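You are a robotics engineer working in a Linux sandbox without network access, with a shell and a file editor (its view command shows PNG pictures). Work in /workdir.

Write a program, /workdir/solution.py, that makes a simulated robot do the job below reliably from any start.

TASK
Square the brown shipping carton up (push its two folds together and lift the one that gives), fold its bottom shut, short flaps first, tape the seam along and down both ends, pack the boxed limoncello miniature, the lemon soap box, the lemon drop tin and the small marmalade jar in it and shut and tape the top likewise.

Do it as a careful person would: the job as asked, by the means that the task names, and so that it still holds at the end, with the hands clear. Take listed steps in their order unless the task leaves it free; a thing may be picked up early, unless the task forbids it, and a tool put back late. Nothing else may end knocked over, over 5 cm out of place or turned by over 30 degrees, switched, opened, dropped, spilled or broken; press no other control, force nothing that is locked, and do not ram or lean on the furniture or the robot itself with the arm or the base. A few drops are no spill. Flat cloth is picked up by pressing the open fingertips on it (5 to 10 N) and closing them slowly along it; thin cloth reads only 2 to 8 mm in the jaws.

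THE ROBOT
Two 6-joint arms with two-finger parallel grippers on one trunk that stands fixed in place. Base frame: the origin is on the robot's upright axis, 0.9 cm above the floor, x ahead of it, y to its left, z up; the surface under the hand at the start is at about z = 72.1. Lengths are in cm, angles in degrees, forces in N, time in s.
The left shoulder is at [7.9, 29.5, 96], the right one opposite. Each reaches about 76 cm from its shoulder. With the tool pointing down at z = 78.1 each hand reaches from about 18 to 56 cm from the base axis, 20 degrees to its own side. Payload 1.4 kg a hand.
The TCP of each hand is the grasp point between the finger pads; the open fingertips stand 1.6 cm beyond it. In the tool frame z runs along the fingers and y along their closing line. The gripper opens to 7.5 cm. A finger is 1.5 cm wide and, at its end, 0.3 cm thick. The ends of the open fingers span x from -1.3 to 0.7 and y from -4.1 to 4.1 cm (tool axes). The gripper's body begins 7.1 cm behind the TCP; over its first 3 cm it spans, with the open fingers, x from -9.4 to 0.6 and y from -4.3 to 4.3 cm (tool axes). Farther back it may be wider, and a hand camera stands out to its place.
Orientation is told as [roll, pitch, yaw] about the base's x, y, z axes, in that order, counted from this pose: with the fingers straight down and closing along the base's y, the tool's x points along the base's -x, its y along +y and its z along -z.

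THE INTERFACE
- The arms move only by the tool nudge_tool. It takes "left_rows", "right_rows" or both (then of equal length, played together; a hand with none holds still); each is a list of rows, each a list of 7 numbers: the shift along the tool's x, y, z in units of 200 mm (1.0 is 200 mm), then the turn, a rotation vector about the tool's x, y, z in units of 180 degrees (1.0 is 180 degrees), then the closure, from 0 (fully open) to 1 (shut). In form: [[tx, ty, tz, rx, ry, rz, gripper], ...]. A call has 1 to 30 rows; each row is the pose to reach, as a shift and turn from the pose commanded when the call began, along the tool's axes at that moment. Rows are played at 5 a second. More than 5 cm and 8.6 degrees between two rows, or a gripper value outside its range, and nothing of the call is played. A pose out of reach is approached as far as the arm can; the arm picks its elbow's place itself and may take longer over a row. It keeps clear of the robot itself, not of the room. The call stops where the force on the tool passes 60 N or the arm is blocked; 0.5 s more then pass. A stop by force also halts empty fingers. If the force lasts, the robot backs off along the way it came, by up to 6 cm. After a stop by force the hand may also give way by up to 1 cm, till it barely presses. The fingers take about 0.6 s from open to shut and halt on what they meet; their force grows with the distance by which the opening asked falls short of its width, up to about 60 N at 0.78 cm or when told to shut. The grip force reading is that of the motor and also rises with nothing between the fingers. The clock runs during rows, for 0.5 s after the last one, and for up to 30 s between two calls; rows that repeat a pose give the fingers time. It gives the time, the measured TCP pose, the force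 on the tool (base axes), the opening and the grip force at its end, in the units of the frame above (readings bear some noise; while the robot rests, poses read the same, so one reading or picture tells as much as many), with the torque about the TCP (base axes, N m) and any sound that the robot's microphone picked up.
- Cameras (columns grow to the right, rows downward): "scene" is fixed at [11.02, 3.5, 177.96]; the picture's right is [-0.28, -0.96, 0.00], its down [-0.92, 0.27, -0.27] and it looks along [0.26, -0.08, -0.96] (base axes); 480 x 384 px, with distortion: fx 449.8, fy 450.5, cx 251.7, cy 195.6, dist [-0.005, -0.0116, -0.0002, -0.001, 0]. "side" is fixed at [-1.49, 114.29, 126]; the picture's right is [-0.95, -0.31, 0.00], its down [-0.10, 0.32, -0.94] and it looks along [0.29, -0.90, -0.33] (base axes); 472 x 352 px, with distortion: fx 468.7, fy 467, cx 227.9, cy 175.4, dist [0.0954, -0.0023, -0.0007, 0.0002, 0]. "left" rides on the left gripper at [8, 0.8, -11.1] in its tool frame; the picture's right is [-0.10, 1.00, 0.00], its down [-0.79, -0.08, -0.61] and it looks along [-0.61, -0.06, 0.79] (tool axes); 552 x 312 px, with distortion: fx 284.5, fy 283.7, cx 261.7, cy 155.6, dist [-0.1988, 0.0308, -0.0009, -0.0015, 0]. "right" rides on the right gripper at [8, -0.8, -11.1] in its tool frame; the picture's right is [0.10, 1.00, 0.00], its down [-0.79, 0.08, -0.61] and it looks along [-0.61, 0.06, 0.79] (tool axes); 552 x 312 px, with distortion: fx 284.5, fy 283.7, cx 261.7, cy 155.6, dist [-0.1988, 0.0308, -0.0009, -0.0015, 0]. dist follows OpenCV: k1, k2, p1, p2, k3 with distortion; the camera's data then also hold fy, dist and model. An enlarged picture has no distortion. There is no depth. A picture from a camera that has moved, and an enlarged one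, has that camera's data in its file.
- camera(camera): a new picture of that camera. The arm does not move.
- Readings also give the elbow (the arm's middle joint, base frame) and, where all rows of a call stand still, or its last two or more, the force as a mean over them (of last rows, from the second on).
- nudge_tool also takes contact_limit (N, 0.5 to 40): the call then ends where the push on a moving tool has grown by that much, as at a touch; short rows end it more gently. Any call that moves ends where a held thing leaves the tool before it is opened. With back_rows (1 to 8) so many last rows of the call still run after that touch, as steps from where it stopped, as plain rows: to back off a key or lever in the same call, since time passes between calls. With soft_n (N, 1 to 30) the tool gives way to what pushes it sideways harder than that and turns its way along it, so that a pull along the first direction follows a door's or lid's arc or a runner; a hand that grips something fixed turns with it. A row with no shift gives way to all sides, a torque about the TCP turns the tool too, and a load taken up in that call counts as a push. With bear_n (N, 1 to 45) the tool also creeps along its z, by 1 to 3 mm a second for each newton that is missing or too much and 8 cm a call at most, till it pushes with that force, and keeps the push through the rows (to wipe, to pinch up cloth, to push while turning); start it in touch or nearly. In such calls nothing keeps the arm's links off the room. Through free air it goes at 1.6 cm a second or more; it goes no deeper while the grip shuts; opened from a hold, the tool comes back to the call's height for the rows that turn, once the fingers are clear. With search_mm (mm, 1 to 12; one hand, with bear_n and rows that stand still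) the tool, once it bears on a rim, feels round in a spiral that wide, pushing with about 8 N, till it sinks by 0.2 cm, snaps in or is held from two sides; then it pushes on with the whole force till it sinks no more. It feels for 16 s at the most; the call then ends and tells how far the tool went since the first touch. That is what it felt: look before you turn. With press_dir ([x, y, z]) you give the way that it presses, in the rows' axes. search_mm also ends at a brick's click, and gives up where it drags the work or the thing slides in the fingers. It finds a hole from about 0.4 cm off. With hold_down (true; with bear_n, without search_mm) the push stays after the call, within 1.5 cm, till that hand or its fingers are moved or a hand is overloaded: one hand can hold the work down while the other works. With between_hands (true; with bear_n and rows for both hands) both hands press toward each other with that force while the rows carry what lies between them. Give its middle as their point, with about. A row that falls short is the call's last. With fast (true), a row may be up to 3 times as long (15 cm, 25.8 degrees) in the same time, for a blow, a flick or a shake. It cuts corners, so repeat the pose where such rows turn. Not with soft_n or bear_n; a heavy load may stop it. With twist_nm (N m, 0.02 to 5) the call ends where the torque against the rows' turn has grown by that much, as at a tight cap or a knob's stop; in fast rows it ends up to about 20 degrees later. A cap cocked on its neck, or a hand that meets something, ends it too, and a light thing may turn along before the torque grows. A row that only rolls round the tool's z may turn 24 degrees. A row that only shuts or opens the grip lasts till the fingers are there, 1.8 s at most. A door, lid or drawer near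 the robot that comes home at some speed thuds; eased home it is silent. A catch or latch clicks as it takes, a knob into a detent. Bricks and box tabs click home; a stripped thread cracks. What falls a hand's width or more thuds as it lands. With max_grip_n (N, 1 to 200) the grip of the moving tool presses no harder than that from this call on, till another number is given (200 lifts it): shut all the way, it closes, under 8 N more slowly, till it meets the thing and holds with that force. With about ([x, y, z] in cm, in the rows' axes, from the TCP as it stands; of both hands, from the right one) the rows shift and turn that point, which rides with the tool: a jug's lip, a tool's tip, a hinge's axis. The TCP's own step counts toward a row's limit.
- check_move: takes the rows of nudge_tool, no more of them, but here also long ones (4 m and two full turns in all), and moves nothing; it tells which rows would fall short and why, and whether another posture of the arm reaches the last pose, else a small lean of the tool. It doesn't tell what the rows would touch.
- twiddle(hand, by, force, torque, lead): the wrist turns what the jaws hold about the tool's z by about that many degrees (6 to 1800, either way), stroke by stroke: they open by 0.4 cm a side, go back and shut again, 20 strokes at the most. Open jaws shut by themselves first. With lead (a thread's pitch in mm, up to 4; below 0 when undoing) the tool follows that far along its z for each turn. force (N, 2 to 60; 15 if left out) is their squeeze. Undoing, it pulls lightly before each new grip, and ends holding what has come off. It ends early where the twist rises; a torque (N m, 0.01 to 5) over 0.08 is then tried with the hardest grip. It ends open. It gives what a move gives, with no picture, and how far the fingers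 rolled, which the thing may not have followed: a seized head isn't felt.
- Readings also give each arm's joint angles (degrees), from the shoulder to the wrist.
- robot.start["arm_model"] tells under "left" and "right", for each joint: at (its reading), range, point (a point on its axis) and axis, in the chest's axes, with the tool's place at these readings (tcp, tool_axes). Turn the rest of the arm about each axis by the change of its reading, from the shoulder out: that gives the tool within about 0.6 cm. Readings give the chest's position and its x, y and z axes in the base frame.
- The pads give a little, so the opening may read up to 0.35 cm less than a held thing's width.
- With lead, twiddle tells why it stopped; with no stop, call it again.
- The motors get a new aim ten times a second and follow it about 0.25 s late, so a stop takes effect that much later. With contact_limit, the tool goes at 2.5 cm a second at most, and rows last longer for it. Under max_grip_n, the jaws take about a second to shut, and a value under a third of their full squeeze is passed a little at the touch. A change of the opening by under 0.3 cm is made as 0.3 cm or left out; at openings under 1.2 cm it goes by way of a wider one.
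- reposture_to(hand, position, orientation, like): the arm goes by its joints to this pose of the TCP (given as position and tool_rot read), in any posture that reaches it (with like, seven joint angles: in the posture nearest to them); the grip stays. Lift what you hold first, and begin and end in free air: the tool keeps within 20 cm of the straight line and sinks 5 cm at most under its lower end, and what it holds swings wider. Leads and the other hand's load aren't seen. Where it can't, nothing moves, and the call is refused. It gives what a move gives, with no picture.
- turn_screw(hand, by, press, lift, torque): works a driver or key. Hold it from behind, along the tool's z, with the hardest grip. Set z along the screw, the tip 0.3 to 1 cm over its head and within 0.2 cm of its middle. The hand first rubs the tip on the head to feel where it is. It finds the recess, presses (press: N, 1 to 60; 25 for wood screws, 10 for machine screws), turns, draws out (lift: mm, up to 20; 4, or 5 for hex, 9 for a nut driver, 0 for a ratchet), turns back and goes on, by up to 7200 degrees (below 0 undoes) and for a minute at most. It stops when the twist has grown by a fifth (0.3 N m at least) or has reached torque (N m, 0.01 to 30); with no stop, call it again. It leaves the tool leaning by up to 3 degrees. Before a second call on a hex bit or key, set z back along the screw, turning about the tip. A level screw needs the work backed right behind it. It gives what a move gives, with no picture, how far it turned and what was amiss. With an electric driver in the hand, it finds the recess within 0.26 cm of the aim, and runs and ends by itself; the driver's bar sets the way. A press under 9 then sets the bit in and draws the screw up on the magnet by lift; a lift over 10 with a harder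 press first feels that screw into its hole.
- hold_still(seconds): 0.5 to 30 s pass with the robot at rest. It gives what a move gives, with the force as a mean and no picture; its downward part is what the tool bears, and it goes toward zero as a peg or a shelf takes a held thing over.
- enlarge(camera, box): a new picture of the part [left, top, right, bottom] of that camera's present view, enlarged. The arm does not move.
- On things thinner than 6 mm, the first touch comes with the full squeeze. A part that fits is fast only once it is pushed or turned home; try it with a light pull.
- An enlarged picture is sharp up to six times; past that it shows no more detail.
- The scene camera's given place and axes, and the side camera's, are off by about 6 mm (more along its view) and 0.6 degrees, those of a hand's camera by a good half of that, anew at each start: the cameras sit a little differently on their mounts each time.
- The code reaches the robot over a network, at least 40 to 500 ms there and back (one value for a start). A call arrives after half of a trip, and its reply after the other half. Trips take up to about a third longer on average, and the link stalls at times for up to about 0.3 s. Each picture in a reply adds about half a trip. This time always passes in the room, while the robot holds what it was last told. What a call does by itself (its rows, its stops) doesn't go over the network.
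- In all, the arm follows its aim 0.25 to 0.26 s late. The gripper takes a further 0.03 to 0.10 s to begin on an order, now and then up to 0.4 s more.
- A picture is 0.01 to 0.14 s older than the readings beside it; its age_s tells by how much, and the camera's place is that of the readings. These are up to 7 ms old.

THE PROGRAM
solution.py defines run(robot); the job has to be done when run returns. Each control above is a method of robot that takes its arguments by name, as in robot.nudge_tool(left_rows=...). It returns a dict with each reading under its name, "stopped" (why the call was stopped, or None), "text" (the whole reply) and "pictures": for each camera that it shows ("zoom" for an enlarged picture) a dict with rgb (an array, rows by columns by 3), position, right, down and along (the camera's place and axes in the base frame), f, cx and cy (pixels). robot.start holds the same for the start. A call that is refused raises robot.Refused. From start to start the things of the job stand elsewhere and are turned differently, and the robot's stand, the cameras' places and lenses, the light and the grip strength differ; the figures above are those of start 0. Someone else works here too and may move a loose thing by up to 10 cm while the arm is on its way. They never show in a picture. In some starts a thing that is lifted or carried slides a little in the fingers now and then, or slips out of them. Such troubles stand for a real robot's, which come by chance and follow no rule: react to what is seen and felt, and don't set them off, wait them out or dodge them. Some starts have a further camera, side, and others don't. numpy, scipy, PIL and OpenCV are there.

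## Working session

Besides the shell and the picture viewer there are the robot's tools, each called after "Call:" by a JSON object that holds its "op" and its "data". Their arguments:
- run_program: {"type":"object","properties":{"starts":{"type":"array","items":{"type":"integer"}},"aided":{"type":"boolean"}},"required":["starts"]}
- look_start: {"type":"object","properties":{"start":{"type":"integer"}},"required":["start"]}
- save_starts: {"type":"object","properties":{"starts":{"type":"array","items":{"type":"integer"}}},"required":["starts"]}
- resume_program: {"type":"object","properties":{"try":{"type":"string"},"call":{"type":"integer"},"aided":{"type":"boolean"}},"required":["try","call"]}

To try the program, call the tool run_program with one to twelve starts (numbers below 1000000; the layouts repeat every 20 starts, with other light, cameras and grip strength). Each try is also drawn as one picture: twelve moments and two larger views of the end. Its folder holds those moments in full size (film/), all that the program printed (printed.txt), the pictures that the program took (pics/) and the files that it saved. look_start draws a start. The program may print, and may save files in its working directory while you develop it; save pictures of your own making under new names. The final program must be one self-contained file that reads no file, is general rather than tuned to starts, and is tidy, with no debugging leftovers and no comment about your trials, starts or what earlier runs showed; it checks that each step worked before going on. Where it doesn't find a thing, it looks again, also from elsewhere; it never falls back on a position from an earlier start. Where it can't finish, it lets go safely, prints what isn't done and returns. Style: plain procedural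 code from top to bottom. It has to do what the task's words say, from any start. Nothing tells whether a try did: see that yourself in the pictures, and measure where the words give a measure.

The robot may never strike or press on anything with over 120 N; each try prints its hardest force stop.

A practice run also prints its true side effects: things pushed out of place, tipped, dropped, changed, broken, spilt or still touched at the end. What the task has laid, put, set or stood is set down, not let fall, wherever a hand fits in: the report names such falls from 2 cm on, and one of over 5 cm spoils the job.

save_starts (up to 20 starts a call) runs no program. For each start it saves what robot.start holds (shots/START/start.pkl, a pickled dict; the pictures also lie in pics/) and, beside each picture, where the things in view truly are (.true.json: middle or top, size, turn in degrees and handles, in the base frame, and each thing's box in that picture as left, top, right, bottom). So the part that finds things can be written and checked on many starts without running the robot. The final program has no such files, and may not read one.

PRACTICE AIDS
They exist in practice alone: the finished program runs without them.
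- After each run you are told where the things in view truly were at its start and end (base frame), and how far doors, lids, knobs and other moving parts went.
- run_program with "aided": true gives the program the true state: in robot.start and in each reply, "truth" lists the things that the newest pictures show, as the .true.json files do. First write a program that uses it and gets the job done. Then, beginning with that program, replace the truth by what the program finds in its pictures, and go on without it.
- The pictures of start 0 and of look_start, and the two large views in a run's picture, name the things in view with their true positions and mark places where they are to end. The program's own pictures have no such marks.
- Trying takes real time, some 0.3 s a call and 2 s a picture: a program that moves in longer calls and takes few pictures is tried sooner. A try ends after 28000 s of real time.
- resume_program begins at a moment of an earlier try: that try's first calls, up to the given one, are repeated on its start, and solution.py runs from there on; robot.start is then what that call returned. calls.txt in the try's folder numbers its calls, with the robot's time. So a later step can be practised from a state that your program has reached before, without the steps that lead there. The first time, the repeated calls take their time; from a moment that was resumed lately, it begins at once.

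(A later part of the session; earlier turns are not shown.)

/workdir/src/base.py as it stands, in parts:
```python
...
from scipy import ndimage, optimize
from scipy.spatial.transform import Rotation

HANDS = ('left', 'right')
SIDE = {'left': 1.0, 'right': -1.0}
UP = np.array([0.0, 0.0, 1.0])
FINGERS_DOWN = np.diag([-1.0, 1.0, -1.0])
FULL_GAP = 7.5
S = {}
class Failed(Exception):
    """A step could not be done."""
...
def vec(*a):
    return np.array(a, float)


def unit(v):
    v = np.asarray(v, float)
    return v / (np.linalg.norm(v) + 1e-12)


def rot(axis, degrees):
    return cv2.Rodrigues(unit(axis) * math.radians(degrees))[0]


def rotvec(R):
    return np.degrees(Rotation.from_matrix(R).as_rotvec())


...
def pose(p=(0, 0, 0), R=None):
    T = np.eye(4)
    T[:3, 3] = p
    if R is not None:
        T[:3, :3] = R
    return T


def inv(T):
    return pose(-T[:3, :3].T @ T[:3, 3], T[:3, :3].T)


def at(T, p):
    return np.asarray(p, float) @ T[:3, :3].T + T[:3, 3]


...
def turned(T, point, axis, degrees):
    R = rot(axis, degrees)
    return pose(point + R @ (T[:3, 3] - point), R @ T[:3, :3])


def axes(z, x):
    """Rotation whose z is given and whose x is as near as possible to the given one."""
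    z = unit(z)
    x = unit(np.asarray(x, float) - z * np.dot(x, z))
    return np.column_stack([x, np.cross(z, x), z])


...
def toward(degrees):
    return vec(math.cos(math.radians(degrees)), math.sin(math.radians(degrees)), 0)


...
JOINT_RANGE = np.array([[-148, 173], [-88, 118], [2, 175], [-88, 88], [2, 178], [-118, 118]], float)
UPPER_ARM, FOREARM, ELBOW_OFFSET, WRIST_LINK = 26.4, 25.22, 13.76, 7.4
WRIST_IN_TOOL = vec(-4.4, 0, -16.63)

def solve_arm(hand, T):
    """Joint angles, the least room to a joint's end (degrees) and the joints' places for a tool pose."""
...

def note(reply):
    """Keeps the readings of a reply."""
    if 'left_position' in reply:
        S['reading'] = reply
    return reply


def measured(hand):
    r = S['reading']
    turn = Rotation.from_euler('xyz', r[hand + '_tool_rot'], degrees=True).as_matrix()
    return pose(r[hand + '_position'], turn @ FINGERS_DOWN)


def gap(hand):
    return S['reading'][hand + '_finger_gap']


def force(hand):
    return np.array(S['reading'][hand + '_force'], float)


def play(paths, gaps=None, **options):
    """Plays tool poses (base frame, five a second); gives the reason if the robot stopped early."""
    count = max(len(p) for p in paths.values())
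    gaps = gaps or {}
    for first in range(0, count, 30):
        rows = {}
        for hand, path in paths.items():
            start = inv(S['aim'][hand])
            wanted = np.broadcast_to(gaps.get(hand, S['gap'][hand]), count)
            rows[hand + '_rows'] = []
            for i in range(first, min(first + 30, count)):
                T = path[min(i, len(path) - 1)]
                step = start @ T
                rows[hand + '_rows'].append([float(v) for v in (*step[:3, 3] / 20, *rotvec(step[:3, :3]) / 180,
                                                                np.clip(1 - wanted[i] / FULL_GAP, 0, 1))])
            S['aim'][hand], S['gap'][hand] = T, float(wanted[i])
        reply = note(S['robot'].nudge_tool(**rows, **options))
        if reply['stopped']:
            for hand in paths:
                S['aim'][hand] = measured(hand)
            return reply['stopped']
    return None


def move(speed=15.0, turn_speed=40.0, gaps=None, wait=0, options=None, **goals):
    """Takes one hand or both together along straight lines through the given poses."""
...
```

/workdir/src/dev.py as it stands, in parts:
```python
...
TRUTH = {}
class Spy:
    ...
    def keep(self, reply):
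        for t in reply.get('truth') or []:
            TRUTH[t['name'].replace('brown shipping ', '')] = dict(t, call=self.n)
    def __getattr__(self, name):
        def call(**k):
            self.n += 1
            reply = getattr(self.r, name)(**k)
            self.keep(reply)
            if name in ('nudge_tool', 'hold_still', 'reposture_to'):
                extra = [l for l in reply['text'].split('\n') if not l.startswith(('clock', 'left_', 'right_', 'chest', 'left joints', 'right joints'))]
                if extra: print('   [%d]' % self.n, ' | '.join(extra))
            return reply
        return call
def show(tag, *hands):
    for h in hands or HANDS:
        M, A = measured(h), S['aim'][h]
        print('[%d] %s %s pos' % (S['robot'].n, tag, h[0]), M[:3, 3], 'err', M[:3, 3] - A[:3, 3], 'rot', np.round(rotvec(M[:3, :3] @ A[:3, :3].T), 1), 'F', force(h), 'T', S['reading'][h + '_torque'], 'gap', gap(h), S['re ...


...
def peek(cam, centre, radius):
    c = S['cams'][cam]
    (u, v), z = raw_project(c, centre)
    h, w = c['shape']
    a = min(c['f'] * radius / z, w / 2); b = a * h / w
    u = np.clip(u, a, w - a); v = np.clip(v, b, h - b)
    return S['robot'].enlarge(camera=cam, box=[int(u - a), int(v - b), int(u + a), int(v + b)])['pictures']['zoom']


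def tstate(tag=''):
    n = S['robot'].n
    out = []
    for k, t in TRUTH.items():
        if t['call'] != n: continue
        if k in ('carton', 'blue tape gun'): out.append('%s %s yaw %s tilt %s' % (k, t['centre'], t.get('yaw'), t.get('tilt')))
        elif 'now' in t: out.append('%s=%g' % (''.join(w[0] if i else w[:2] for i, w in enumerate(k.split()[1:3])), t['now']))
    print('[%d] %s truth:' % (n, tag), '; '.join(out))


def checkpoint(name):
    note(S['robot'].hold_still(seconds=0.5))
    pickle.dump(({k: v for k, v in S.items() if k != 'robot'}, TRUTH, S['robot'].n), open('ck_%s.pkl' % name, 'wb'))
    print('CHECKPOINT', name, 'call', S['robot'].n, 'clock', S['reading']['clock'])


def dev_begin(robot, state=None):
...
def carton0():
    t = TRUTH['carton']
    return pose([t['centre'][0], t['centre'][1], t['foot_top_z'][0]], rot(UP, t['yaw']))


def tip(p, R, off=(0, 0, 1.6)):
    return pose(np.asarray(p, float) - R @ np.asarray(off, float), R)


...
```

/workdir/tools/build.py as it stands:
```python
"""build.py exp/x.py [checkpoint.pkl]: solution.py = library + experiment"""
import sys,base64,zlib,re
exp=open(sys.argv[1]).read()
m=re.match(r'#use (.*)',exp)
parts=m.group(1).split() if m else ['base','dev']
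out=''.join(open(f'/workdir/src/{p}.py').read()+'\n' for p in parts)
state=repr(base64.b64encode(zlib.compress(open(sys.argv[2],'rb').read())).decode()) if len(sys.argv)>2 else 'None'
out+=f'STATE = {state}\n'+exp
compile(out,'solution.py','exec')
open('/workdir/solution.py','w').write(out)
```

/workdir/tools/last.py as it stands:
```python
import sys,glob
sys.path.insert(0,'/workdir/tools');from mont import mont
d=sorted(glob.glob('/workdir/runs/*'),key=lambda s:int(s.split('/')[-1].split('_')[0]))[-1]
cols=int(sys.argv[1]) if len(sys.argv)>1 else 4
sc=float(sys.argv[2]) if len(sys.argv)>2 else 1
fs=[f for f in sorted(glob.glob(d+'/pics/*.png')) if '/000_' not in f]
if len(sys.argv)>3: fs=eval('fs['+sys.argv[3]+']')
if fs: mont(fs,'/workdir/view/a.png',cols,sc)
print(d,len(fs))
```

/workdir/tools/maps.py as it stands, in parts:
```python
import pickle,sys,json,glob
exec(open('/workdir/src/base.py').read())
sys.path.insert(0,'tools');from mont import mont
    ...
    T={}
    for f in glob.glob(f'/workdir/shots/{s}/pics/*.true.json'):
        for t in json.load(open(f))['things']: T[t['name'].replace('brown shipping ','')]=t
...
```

View /workdir/view/a.png

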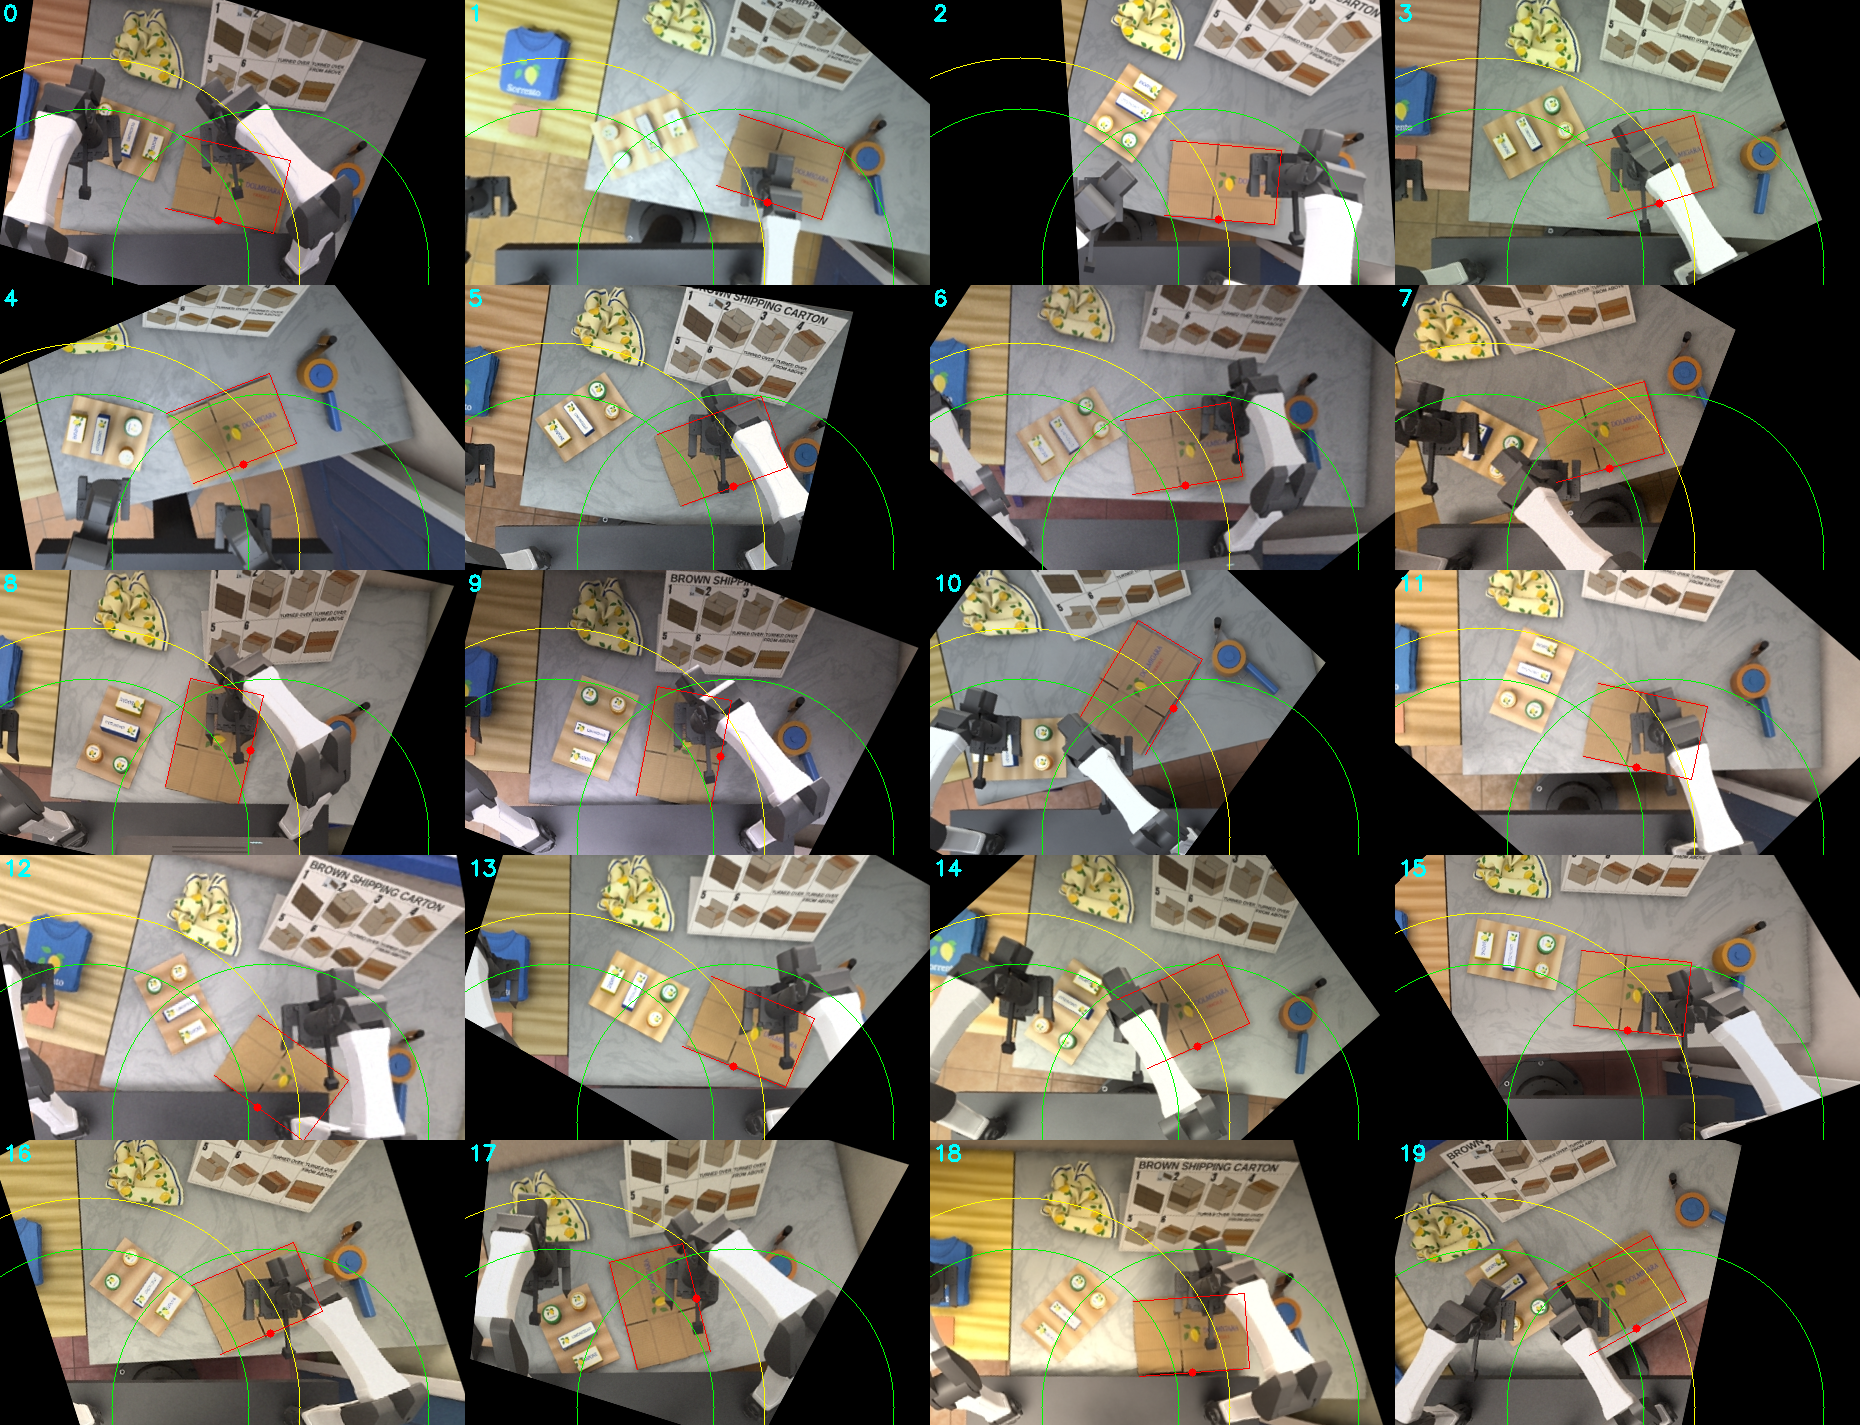

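```bash
cd /workdir; python3 - <<'E'
s=open('src/base.py').read()
s=s.replace("""    gaps = gaps or {}
    for first""","""    gaps = gaps or {}
    for hand, path in paths.items():
        for T in path:
            if solve_arm(hand, T)[1] < 1:
                raise Failed('the %s hand cannot reach %s %s' % (hand, np.round(T[:3, 3]), np.round(solve_arm(hand, T)[0])))
    for first""")
open('src/base.py','w').write(s)
s=open('src/dev.py').read()
s=s.replace("""        print('[%d] %s %s pos' % (S['robot'].n, tag, h[0]), M[:3, 3], 'err', M[:3, 3] - A[:3, 3], 'rot', np.round(rotvec(M[:3, :3] @ A[:3, :3].T), 1), 'F', force(h), 'T', S['reading'][h + '_torque'], 'gap', gap(h), S['reading'][h + '_finger_force'])""",
"""        print('[%d] %s %s' % (S['robot'].n, tag, h[0]), fm(M[:3, 3]), 'err', fm(M[:3, 3] - A[:3, 3]), 'rot', fm(rotvec(M[:3, :3] @ A[:3, :3].T), 0), 'F', fm(force(h), 0), 'gap', gap(h))""")
s+='''
def fm(v, n=1):
    return '(' + ' '.join('%.*f' % (n, a) for a in np.ravel(v)) + ')'


def lean(d, t):
    return unit(d) * math.sin(math.radians(t)) - UP * math.cos(math.radians(t))

'''
s=s.replace("elif 'now' in t: out","elif 'now' in t and abs(t['now']) > 1.0 and k not in ('carton back wall',): out")
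open('src/dev.py','w').write(s)
E
cat > exp/e3.py <<'E'
def run(robot):
    robot=dev_begin(robot)
    C=carton0(); e,f=C[:3,0],C[:3,1]
    RL=axes(lean(e,30),-e); RR=axes(lean(-e+0.6*f,28),-f)
    L=lambda x,z: tip(at(C,[x,0,z]),RL); Rr=lambda x,z: tip(at(C,[x,0,z]),RR)
    move(left=L(-13.5,12),right=Rr(28.5,12),gaps={'left':6,'right':0.1})
    move(left=L(-13,0.2),right=Rr(28,0.2),wait=2,speed=8); show('above')
    move(left=L(-12,0),right=Rr(26.5,0.2),speed=3,wait=2); show('in')
    peek('side',at(C,[8,0,8]),22)
    for x in (25.5,24.5,23.5):
        move(right=Rr(x,0.2),speed=2,wait=2); show('push %g'%x); tstate()
    peek('side',at(C,[8,0,8]),22)
    for a in (15,30,45,60,75,90):
        ar=math.radians(a)
        move(right=Rr(9+14.5*math.cos(ar),14.5*math.sin(ar)-1),speed=4,wait=2); show('arc %g'%a,'right'); tstate()
        if a%30==0: peek('side',at(C,[8,0,8]),22)
    checkpoint('sq')
    move(right=Rr(28,14),speed=6); peek('side',at(C,[8,0,8]),22); tstate()
    robot.hold_still(seconds=10); tstate()
E
python3 tools/build.py exp/e3.py
cat > tools/dry.py <<'E'
"""dry.py START: plays solution.py against an ideal stand-in robot to catch reach errors and typos."""
import sys,pickle,runpy,json,glob,numpy as np,os
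s=int(sys.argv[1]); G=runpy.run_path('/workdir/solution.py'); G=G['run'].__globals__
st=pickle.load(open(f'/workdir/shots/{s}/start.pkl','rb'))
st['truth']=[t for f in glob.glob(f'/workdir/shots/{s}/pics/*.true.json') for t in json.load(open(f))['things']]
def reply():
    r=dict(st);r['truth']=[];r['text']='clock'
    for h in ('left','right'):
        T=G['S']['aim'][h]; r[h+'_position']=list(T[:3,3]); r[h+'_tool_rot']=list(G['Rotation'].from_matrix(T[:3,:3]@G['FINGERS_DOWN']).as_euler('xyz',degrees=True)); r[h+'_finger_gap']=G['S']['gap'][h]
    return r
class R:
    start=st
    class Refused(Exception):pass
    def __getattr__(self,n):
        def c(**k):
            r=reply(); r['pictures']=dict(st['pictures'],zoom=st['pictures']['scene']); return r
        return c
if G.get('STATE'):
    import base64,zlib
    R.start=dict(pickle.loads(zlib.decompress(base64.b64decode(G['STATE'])))[0]['reading'])
os.chdir('/tmp'); 
if len(sys.argv)<3: G['print']=lambda *a,**k:None
G['run'](R()); print('dry ok')
E
python3 tools/dry.py 5 2>&1 | tail -3
```

```text
  File "/workdir/solution.py", line 162, in play
    raise Failed('the %s hand cannot reach %s %s' % (hand, np.round(T[:3, 3]), np.round(solve_arm(hand, T)[0])))
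<run_path>.Failed: the right hand cannot reach [ 47. -46.  88.] [-27.  59.  43.  87.  63. -46.]
```

```bash
cd /workdir; python3 - <<'E'
s=open('src/base.py').read()
s=s.replace('''def note(reply):''','''def tool_pose(hand, q):
    """The tool pose at these joint angles."""
    side = SIDE[hand]
    out = toward(-side * q[0])
    across = vec(-out[1], out[0], 0)
    ways = [out * math.sin(a) + UP * math.cos(a) for a in np.radians([q[1], q[1] + q[2] - ELBOW_OFFSET, sum(q[1:4])])]
    wrist = vec(6, 30 * side, 96) + 2 * out + UPPER_ARM * ways[0] + FOREARM * ways[1] + WRIST_LINK * ways[2]
    lean = math.radians(side * (q[4] - 90))
    R = axes(ways[2] * math.cos(lean) + across * math.sin(lean), np.cross(across, ways[2])) @ rot(UP, -side * q[5])
    return pose(wrist - R @ WRIST_IN_TOOL, R)


def eased(hand, T, room=6.0):
    """The pose, with the fingers tilted away from the shoulder as far as it takes to reach it."""
    out = unit((T[:3, 3] - vec(6, 30 * SIDE[hand], 0)) * vec(1, 1, 0))
    for tilt in range(0, 91, 2):
        other = turned(T, T[:3, 3], np.cross(out, UP), tilt)
        if solve_arm(hand, other)[1] >= room:
            return other
    return T


def note(reply):''')
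open('src/base.py','w').write(s)
exec(s)
q=vec(20,30,70,-20,50,60)
for h in HANDS: print(solve_arm(h,tool_pose(h,q))[0])
E
sed -i "s/L=lambda x,z: tip(at(C,\[x,0,z\]),RL); Rr=lambda x,z: tip(at(C,\[x,0,z\]),RR)/L=lambda x,z: eased('left',tip(at(C,[x,0,z]),RL)); Rr=lambda x,z: eased('right',tip(at(C,[x,0,z]),RR))/" exp/e3.py; python3 tools/build.py exp/e3.py; python3 tools/dry.py 5 2>&1 | tail -1
```

```text
[ 20.  30.  70. -20.  50.  60.]
[ 20.  30.  70. -20.  50.  60.]
dry ok
```

Call:
{"op": "run_program", "data": {"starts": [5], "aided": true}}

```text
start 5: the program ran to its end; ended at 42 s after 21 calls; force stops 0; side effects: none; picture: runs/007_start5/film.png
truly, at the start (base frame, cm): brown shipping carton middle [37.1, -18.7, 72.6], turned -70.0 degrees; boxed limoncello miniature middle [50.4, 20.4, 75.1], turned -143.0 degrees; brown shipping carton inside top [32.9, -20.2, 80.2], turned -70.0 degrees; lemon soap box middle [45.8, 27.2, 74.7], turned -143.0 degrees; lemon drop tin middle [59.7, 14.4, 74.6], turned -146.0 degrees; small marmalade jar middle [52.6, 9.6, 75.2], turned -146.0 degrees; brown shipping carton left wall middle [35.9, -15.4, 73.2], turned to 2.0 degrees (shut 90.0, open 0.0); brown shipping carton left bottom flap middle [27.9, -18.3, 73.2], turned to 0.0 degrees (shut 90.0, open 0.0); brown shipping carton left top flap middle [43.9, -12.5, 73.2], turned to 0.0 degrees (shut 90.0, open 0.0); brown shipping carton front bottom flap middle [28.8, -21.7, 72.6], turned to 0.0 degrees (shut 90.0, open 0.0); brown shipping carton front top flap middle [45.5, -15.6, 72.6], turned to 0.0 degrees (shut 90.0, open 0.0); brown shipping carton back wall middle [42.3, -32.8, 73.5], turned to 178.0 degrees (shut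 90.0, open 0.0); brown shipping carton back bottom flap middle [33.9, -35.8, 73.5], turned to 0.0 degrees (shut 90.0, open 0.0); brown shipping carton back top flap middle [50.6, -29.7, 73.5], turned to 0.0 degrees (shut 90.0, open 0.0); brown shipping carton right top flap middle [51.5, -33.1, 72.8], turned to -0.0 degrees (shut 90.0, open 0.0); terracotta tile middle [44.6, 61.1, 72.8], turned -98.0 degrees
truly, at the end (base frame, cm): brown shipping carton middle [36.9, -17.8, 72.6], turned -70.0 degrees; boxed limoncello miniature middle [50.4, 20.4, 75.1], turned -143.0 degrees; brown shipping carton inside top [32.7, -19.3, 80.2], turned -70.0 degrees; lemon soap box middle [45.8, 27.2, 74.7], turned -143.0 degrees; lemon drop tin middle [59.7, 14.4, 74.6], turned -146.0 degrees; small marmalade jar middle [52.6, 9.6, 75.2], turned -146.0 degrees; brown shipping carton left wall middle [35.6, -14.5, 73.2], turned to 2.0 degrees (shut 90.0, open 0.0); brown shipping carton left top flap middle [43.6, -11.5, 73.2], turned to 0.2 degrees (shut 90.0, open 0.0); brown shipping carton left bottom flap middle [27.7, -17.4, 73.2], turned to 0.2 degrees (shut 90.0, open 0.0); brown shipping carton front top flap middle [45.2, -14.7, 72.6], turned to 0.0 degrees (shut 90.0, open 0.0); brown shipping carton front bottom flap middle [28.5, -20.9, 72.6], turned to 0.2 degrees (shut 90.0, open 0.0); blue tape gun middle [34.4, -53.4, 75.3], turned 1.0 degrees; brown shipping carton right wall middle [43.3, -35.2, 72.8], turned to 2.0 degrees (shut 90.0, open 0.0); brown shipping carton back wall middle [42.0, -31.8, 73.5], turned to 178.0 degrees (shut 90.0, open 0.0); brown shipping carton right top flap middle [51.2, -32.2, 72.8], turned to -0.0 degrees (shut 90.0, open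 0.0); brown shipping carton back bottom flap middle [33.7, -34.9, 73.5], turned to 0.5 degrees (shut 90.0, open 0.0)
truly, parts that move: brown shipping carton left wall turns from 90 (shut) to 0 (open) degrees: 2 at the start, 2 to 2 on the way, 2 at the end; brown shipping carton left bottom flap turns from 90 (shut) to 0 (open) degrees: 0 at the start, 0 to 0.2 on the way, 0.2 at the end; brown shipping carton left top flap turns from 90 (shut) to 0 (open) degrees: 0 at the start, 0 to 0.2 on the way, 0.2 at the end; brown shipping carton front bottom flap turns from 90 (shut) to 0 (open) degrees: 0 at the start, 0 to 0.2 on the way, 0.2 at the end; brown shipping carton front top flap turns from 90 (shut) to 0 (open) degrees: 0 at the start, 0 to 0 on the way, 0 at the end; brown shipping carton back wall turns from 90 (shut) to 0 (open) degrees: 178 at the start, 178 to 178 on the way, 178 at the end; brown shipping carton back bottom flap turns from 90 (shut) to 0 (open) degrees: 0 at the start, 0 to 0.5 on the way, 0.5 at the end; brown shipping carton back top flap turns from 90 (shut) to 0 (open) degrees: 0 at the start, 0 to 0.4 on the way, 0.4 at the end
 (-0 0 -0) gap 0.0
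[3] in l (32.6 -5.8 74.5) err (-0.1 0.9 0.7) rot (1 1 0) F (-2 5 7) gap 6.01
[3] in r (46.2 -44.9 74.0) err (0.2 -0.5 -0.0) rot (-1 -1 -0) F (3 -2 0) gap 0.0
[5] push 25.5 l (32.6 -5.8 74.5) err (-0.1 0.9 0.7) rot (1 1 0) F (-2 4 5) gap 5.98
[5] push 25.5 r (45.8 -44.0 74.0) err (0.1 -0.6 -0.0) rot (-1 -0 -0) F (2 -2 2) gap 0.0
[5]  truth: carton [37.1, -18.7, 72.6] yaw -70.0 tilt 0; lew=2; blue tape gun [34.4, -53.4, 75.3] yaw 1.0 tilt 0
[6] push 24.5 l (32.6 -5.8 74.5) err (-0.1 0.9 0.7) rot (1 1 0) F (-1 5 7) gap 5.98
[6] push 24.5 r (45.6 -43.3 74.0) err (0.3 -0.9 -0.0) rot (-1 -1 -0) F (3 -2 2) gap 0.0
[6]  truth: carton [37.0, -18.5, 72.6] yaw -70.0 tilt 0; lew=2; blue tape gun [34.4, -53.4, 75.3] yaw 1.0 tilt 0
[7] push 23.5 l (32.6 -5.8 74.5) err (-0.1 0.9 0.7) rot (1 1 0) F (-1 5 6) gap 5.98
[7] push 23.5 r (45.3 -42.5 74.0) err (0.3 -0.9 -0.0) rot (-1 -1 -0) F (2 -3 1) gap 0.0
[7]  truth: carton [36.8, -17.6, 72.6] yaw -70.0 tilt 0; lew=2; blue tape gun [34.4, -53.4, 75.3] yaw 1.0 tilt 0
[9] arc 15 r (45.3 -42.0 76.1) err (0.5 -1.0 -0.4) rot (-2 -1 -0) F (3 -2 -1) gap 0.0
[9]  truth: carton [36.7, -17.2, 73.2] yaw -70.0 tilt 3; lew=2; blue tape gun [34.4, -53.4, 75.3] yaw 1.0 tilt 0
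[10] arc 30 r (45.6 -41.4 79.8) err (1.3 -1.7 -0.3) rot (-3 -4 -0) F (3 -5 -0) gap 0.0
[10]  truth: carton [36.9, -17.0, 74.3] yaw -69.0 tilt 9; lew=2; blue tape gun [34.4, -53.4, 75.3] yaw 1.0 tilt 0
[12] arc 45 r (45.8 -40.3 83.0) err (2.2 -2.8 -0.1) rot (-5 -6 -0) F (4 -6 1) gap 0.0
[12]  truth: carton [36.9, -16.7, 75.2] yaw -68.0 tilt 14; lew=2; blue tape gun [34.4, -53.4, 75.3] yaw 1.0 tilt 0
[13] arc 60 r (45.9 -39.1 85.7) err (3.4 -4.4 0.4) rot (-8 -9 -1) F (4 -8 3) gap 0.0
[13]  truth: carton [36.9, -16.3, 76.0] yaw -67.0 tilt 18; lew=2; blue tape gun [34.4, -53.4, 75.3] yaw 1.0 tilt 0
[15] arc 75 r (46.2 -37.8 87.8) err (4.9 -6.3 1.0) rot (-12 -13 -2) F (5 -13 4) gap 0.0
[15]  truth: carton [37.0, -15.9, 76.7] yaw -66.0 tilt 22; lew=2; blue tape gun [34.4, -53.4, 75.3] yaw 1.0 tilt 0
[16] arc 90 r (47.5 -36.1 89.5) err (7.5 -8.2 2.2) rot (-16 -19 -3) F (7 -16 7) gap 0.0
[16]  truth: carton [37.6, -15.6, 77.2] yaw -62.0 tilt 25; lew=2; blue tape gun [34.4, -53.4, 75.3] yaw 1.0 tilt 0
CHECKPOINT sq call 18 clock 27.0
[20]  truth: carton [36.9, -17.8, 72.6] yaw -70.0 tilt 0; lew=2; blue tape gun [34.4, -53.4, 75.3] yaw 1.0 tilt 0
[21]  truth: carton [36.9, -17.8, 72.6] yaw -70.0 tilt 0; lew=2; blue tape gun [34.4, -53.4, 75.3] yaw 1.0 tilt 0
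```

```bash
cd /workdir; python3 tools/last.py 3
```

```text
/workdir/runs/007_start5 6
```

View /workdir/view/a.png

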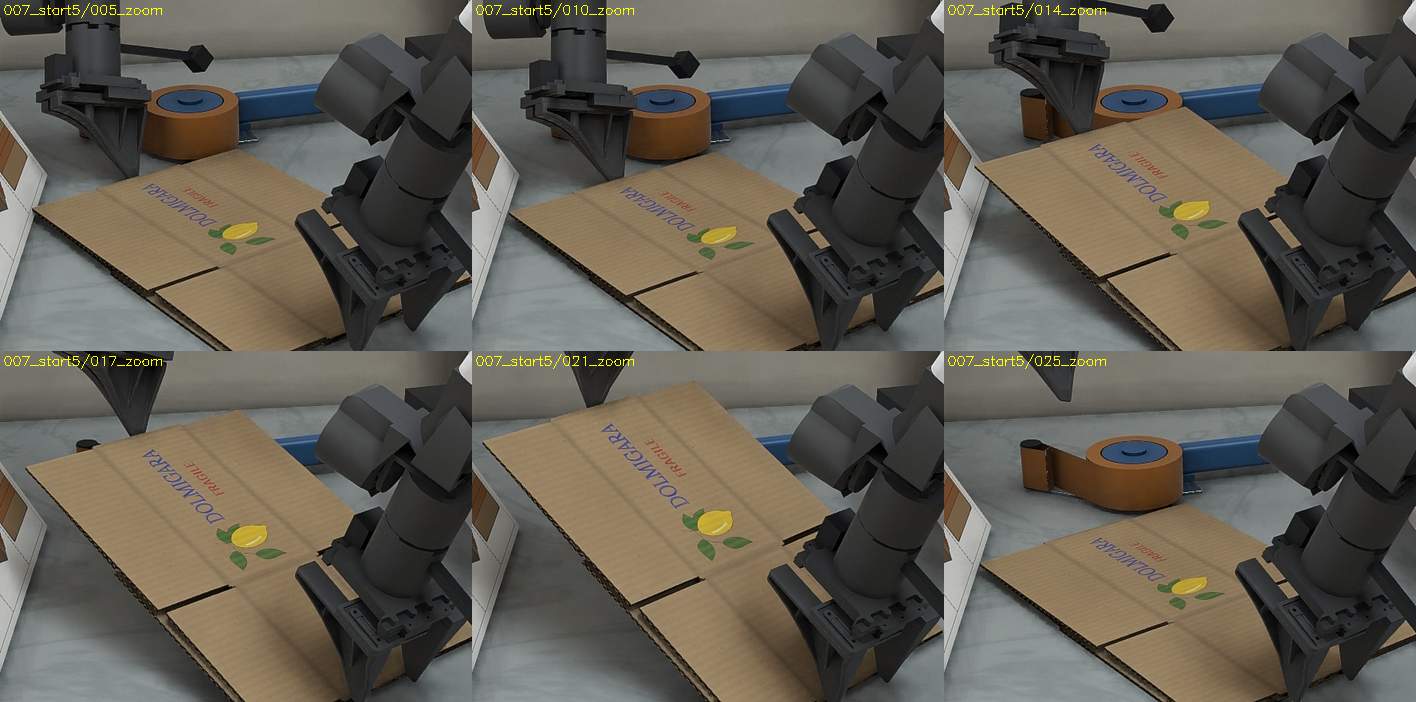

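```bash
cd /workdir; cat > exp/e4.py <<'E'
def run(robot):
    robot=dev_begin(robot)
    C=carton0()
    for p in ((-11,-12,0),(-11,-5,0),(-11,5,0),(-11,12,0),(4,12,0),(11,12,0),(26,12,0)):
        peek('side',at(C,p),4)
    for p in ((-11,-5,0),(-11,5,0),(4,-9,0)):
        peek('scene',at(C,p),5)
E
python3 tools/build.py exp/e4.py
```

```text
(no output)
```

Call:
{"op": "run_program", "data": {"starts": [2], "aided": true}}

```text
start 2: the program ran to its end; ended at 2 s after 10 calls; force stops 0; side effects: none; picture: runs/008_start2/film.png
truly, at the start (base frame, cm): brown shipping carton middle [34.8, -30.2, 72.5], turned -95.0 degrees; boxed limoncello miniature middle [58.3, -7.5, 75.1], turned 59.0 degrees; brown shipping carton inside top [30.3, -29.8, 80.2], turned -95.0 degrees; lemon soap box middle [64.9, -11.9, 74.7], turned 59.0 degrees; lemon drop tin middle [47.7, -5.9, 74.6], turned 56.0 degrees; small marmalade jar middle [52.9, 1.8, 75.1], turned 56.0 degrees; brown shipping carton back wall middle [33.5, -45.1, 73.4], turned to 178.0 degrees (shut 90.0, open 0.0); brown shipping carton back bottom flap middle [24.6, -44.3, 73.4], turned to 0.0 degrees (shut 90.0, open 0.0); brown shipping carton back top flap middle [42.3, -45.9, 73.4], turned to 0.0 degrees (shut 90.0, open 0.0); brown shipping carton left wall middle [35.1, -26.7, 73.2], turned to 2.0 degrees (shut 90.0, open 0.0); brown shipping carton front bottom flap middle [25.9, -29.4, 72.5], turned to 0.0 degrees (shut 90.0, open 0.0); brown shipping carton front top flap middle [43.6, -30.9, 72.5], turned to 0.0 degrees (shut 90.0, open 0.0); brown shipping carton left bottom flap middle [26.6, -25.9, 73.2], turned to 0.0 degrees (shut 90.0, open 0.0); brown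 shipping carton left top flap middle [43.5, -27.4, 73.2], turned to 0.0 degrees (shut 90.0, open 0.0); blue tape gun middle [34.9, -72.0, 75.3], turned -5.0 degrees; order board middle [56.8, -6.4, 72.7], turned 56.0 degrees
truly, at the end (base frame, cm): brown shipping carton middle [34.8, -30.2, 72.5], turned -95.0 degrees; boxed limoncello miniature middle [58.3, -7.5, 75.1], turned 59.0 degrees; brown shipping carton inside top [30.3, -29.8, 80.2], turned -95.0 degrees; lemon soap box middle [64.9, -11.9, 74.7], turned 59.0 degrees; lemon drop tin middle [47.7, -5.9, 74.6], turned 56.0 degrees; small marmalade jar middle [52.9, 1.8, 75.1], turned 56.0 degrees; brown shipping carton back wall middle [33.5, -45.1, 73.4], turned to 178.0 degrees (shut 90.0, open 0.0); brown shipping carton back bottom flap middle [24.6, -44.3, 73.4], turned to 0.0 degrees (shut 90.0, open 0.0); brown shipping carton back top flap middle [42.3, -45.9, 73.4], turned to 0.0 degrees (shut 90.0, open 0.0); brown shipping carton left wall middle [35.1, -26.7, 73.2], turned to 2.0 degrees (shut 90.0, open 0.0); brown shipping carton front bottom flap middle [25.9, -29.4, 72.5], turned to 0.0 degrees (shut 90.0, open 0.0); brown shipping carton front top flap middle [43.6, -30.9, 72.5], turned to 0.0 degrees (shut 90.0, open 0.0); brown shipping carton left bottom flap middle [26.6, -25.9, 73.2], turned to 0.0 degrees (shut 90.0, open 0.0); brown shipping carton left top flap middle [43.5, -27.4, 73.2], turned to 0.0 degrees (shut 90.0, open 0.0); blue tape gun middle [34.9, -72.0, 75.3], turned -5.0 degrees; order board middle [56.8, -6.4, 72.7], turned 56.0 degrees
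truly, parts that move: brown shipping carton back wall turns from 90 (shut) to 0 (open) degrees: 178 at the start, 178 to 178 on the way, 178 at the end; brown shipping carton back bottom flap turns from 90 (shut) to 0 (open) degrees: 0 at the start, 0 to 0 on the way, 0 at the end; brown shipping carton back top flap turns from 90 (shut) to 0 (open) degrees: 0 at the start, 0 to 0 on the way, 0 at the end; brown shipping carton left wall turns from 90 (shut) to 0 (open) degrees: 2 at the start, 2 to 2 on the way, 2 at the end; brown shipping carton front bottom flap turns from 90 (shut) to 0 (open) degrees: 0 at the start, 0 to 0 on the way, 0 at the end; brown shipping carton front top flap turns from 90 (shut) to 0 (open) degrees: 0 at the start, 0 to 0 on the way, 0 at the end; brown shipping carton left bottom flap turns from 90 (shut) to 0 (open) degrees: 0 at the start, 0 to 0 on the way, 0 at the end; brown shipping carton left top flap turns from 90 (shut) to 0 (open) degrees: 0 at the start, 0 to 0 on the way, 0 at the end
```

```bash
cd /workdir; python3 tools/last.py 4
```

```text
/workdir/runs/008_start2 10
```

View /workdir/view/a.png

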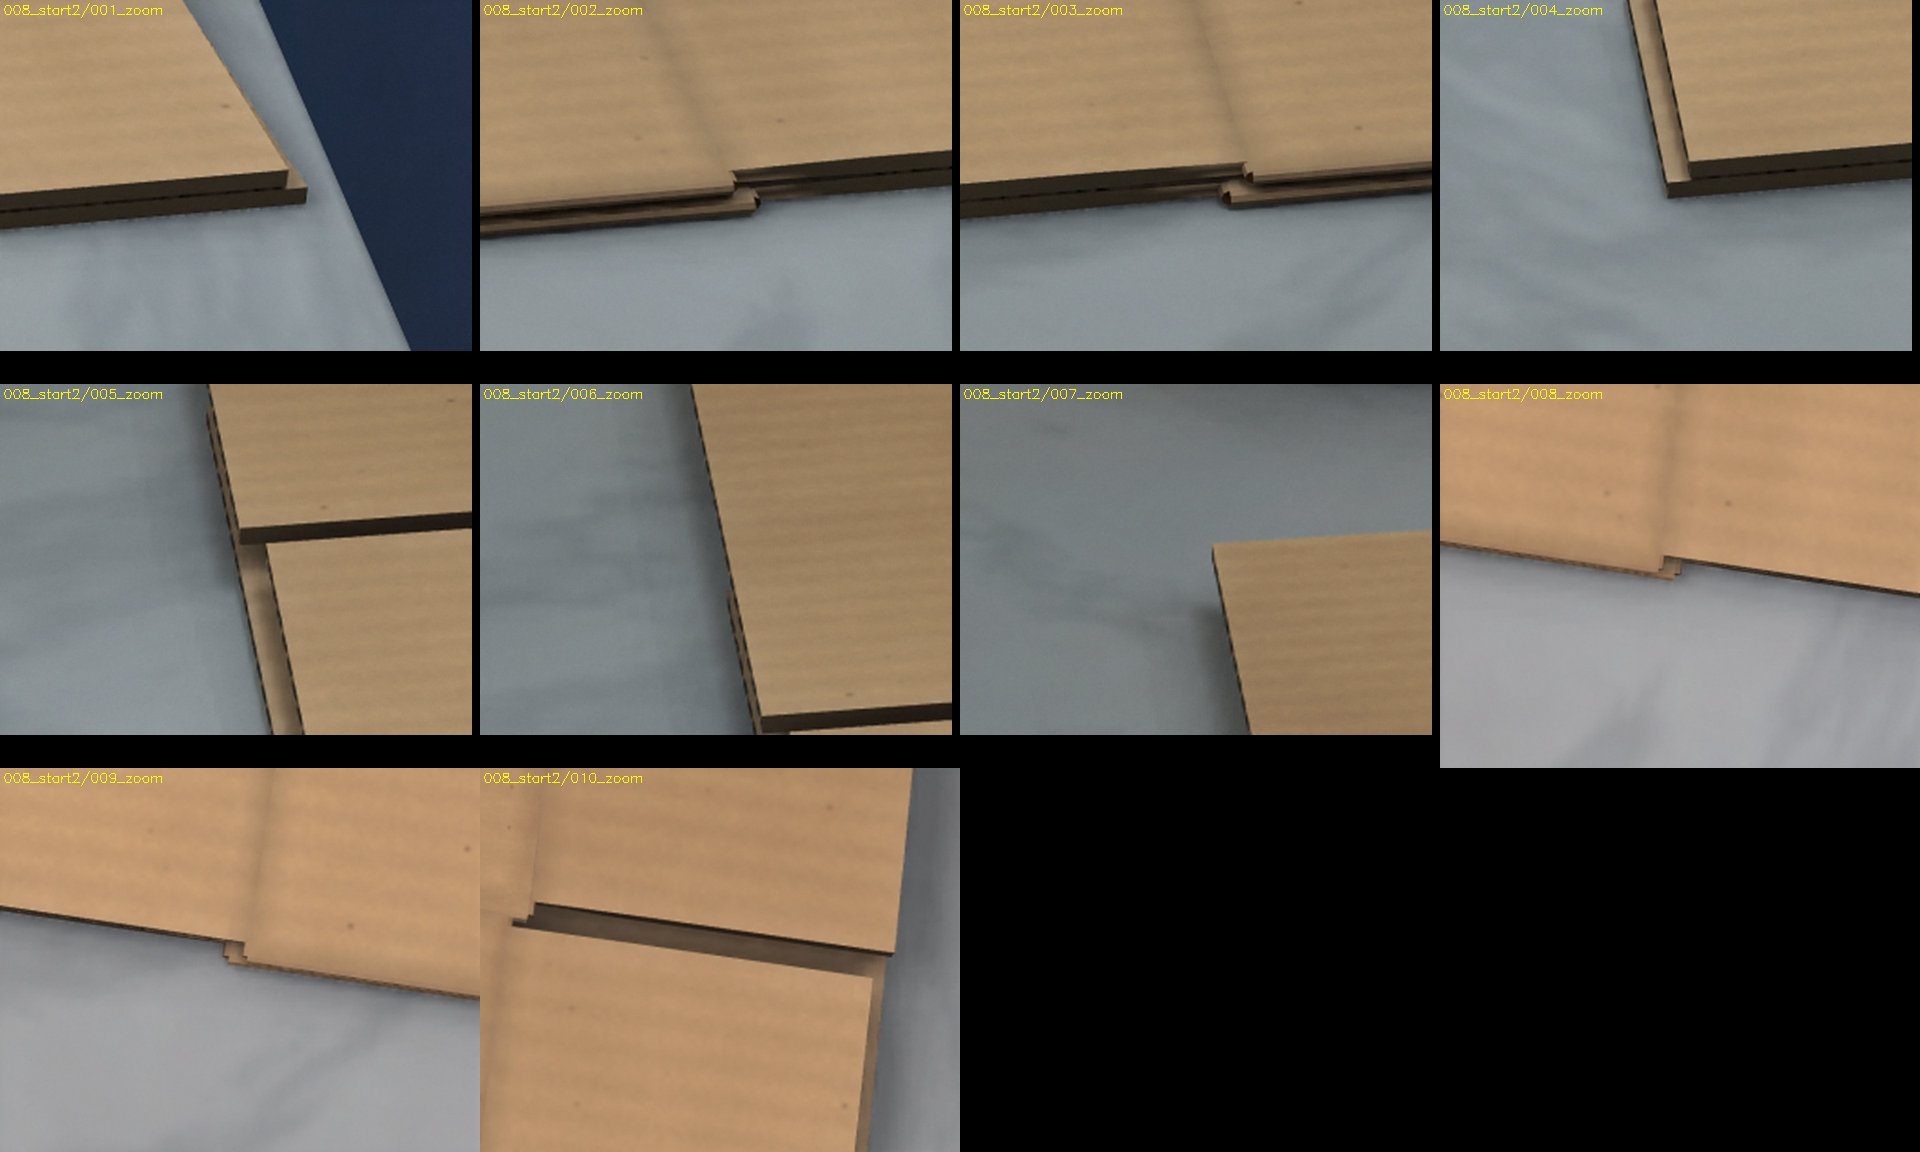

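```bash
cd /workdir; python3 - <<'E'
s=open('src/dev.py').read()
s=s.replace("""            self.keep(reply)
            if name in""","""            self.keep(reply)
            if 'left_position' in reply and 'aim' in S:
                self.log.append((self.n, {k: v for k, v in reply.items() if k not in ('pictures', 'text')}, dict(S['aim'])))
                if len(self.log) % 5 == 0: pickle.dump(self.log, open('log.pkl', 'wb'))
            if name in""")
s=s.replace("if k in ('carton', 'blue tape gun'): out.append('%s %s yaw %s tilt %s' % (k, t['centre'], t.get('yaw'), t.get('tilt')))","if k == 'carton' or (gun and k == 'blue tape gun'): out.append('%s %s yaw %g tilt %s' % (k, fm(t['centre']), t.get('yaw'), t.get('tilt')))").replace("def tstate(tag=''):","def tstate(tag='', gun=False):")
open('src/dev.py','w').write(s)
s=open('src/base.py').read()
s=s.replace('''def note(reply):''','''def jacobian(hand, q, point):
    """How a point of the tool moves (m) and the tool turns (rad) for a radian of each joint."""
    T = tool_pose(hand, q)
    others = [tool_pose(hand, q + d) for d in np.eye(6) * math.degrees(1e-3)]
    return np.array([np.r_[(at(o, point) - at(T, point)) / 100, np.radians(rotvec(o[:3, :3] @ T[:3, :3].T))]
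                     for o in others]).T / 1e-3


def pressing(hand, T, *pushes):
    """The aim under which the soft arm, held at T, exerts these (force, point of the tool) pairs."""
    q = solve_arm(hand, T)[0]
    torque = sum(jacobian(hand, q, point)[:3].T @ push for push, point in pushes)
    q = np.clip(q + np.degrees(torque / JOINT_STIFFNESS), JOINT_RANGE[:, 0] + 2, JOINT_RANGE[:, 1] - 2)
    q[2] = max(q[2], ELBOW_OFFSET + 14)
    return tool_pose(hand, q)


def note(reply):''').replace("WRIST_IN_TOOL = vec","JOINT_STIFFNESS = vec(80, 80, 80, 10, 10, 10)\nTIP = vec(0, 0, 1.6)\nWRIST_IN_TOOL = vec")
open('src/base.py','w').write(s)
E
cat > exp/e3.py <<'E'
def run(robot):
    robot=dev_begin(robot)
    C=carton0(); e,f=C[:3,0],C[:3,1]
    RL=axes(lean(e,35),-f); RR=axes(lean(-e+0.4*f,38),-f)
    L=lambda x,z: eased('left',tip(at(C,[x,0,z]),RL)); Rr=lambda x,z: eased('right',tip(at(C,[x,0,z]),RR))
    move(left=L(-13.5,10),right=Rr(28,10),gaps={'left':0.1,'right':0.1})
    move(left=L(-13,0.5),right=Rr(28,0.5),wait=2,speed=8)
    move(left=pressing('left',L(-12,0),(-5*UP,TIP)),right=pressing('right',Rr(28,0),(-5*UP,TIP)),speed=3,wait=2); show('down')
    zl=at(inv(C)@measured('left'),TIP)[2]; zr=at(inv(C)@measured('right'),TIP)[2]; print(zl,zr)
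    for h in (0.7,0.5,0.3):
        move(right=Rr(28,zr+h),speed=3,wait=2)
        move(right=Rr(24.5,zr+h),speed=3,wait=2)
        for F in (10,20,30):
            move(left=pressing('left',L(-12,zl),(-5*UP+F*e,TIP)),right=pressing('right',Rr(25.5,zr+h),(-F*e+0.02*F*UP,TIP)),speed=4,wait=2)
            print('h',h,'F',F,fm(at(inv(C)@measured('left'),TIP)),fm(at(inv(C)@measured('right'),TIP)),fm(force('right'))); tstate()
            if TRUTH['carton left wall']['now']>8: break
        peek('side',at(C,[8,0,6]),22)
        if TRUTH['carton left wall']['now']>8: break
        move(left=pressing('left',L(-12,0),(-5*UP,TIP)),right=Rr(26,zr+h),speed=5)
    checkpoint('sq')
E
python3 tools/build.py exp/e3.py;python3 tools/dry.py 3 2>&1 | tail -1
```

```text
dry ok
```

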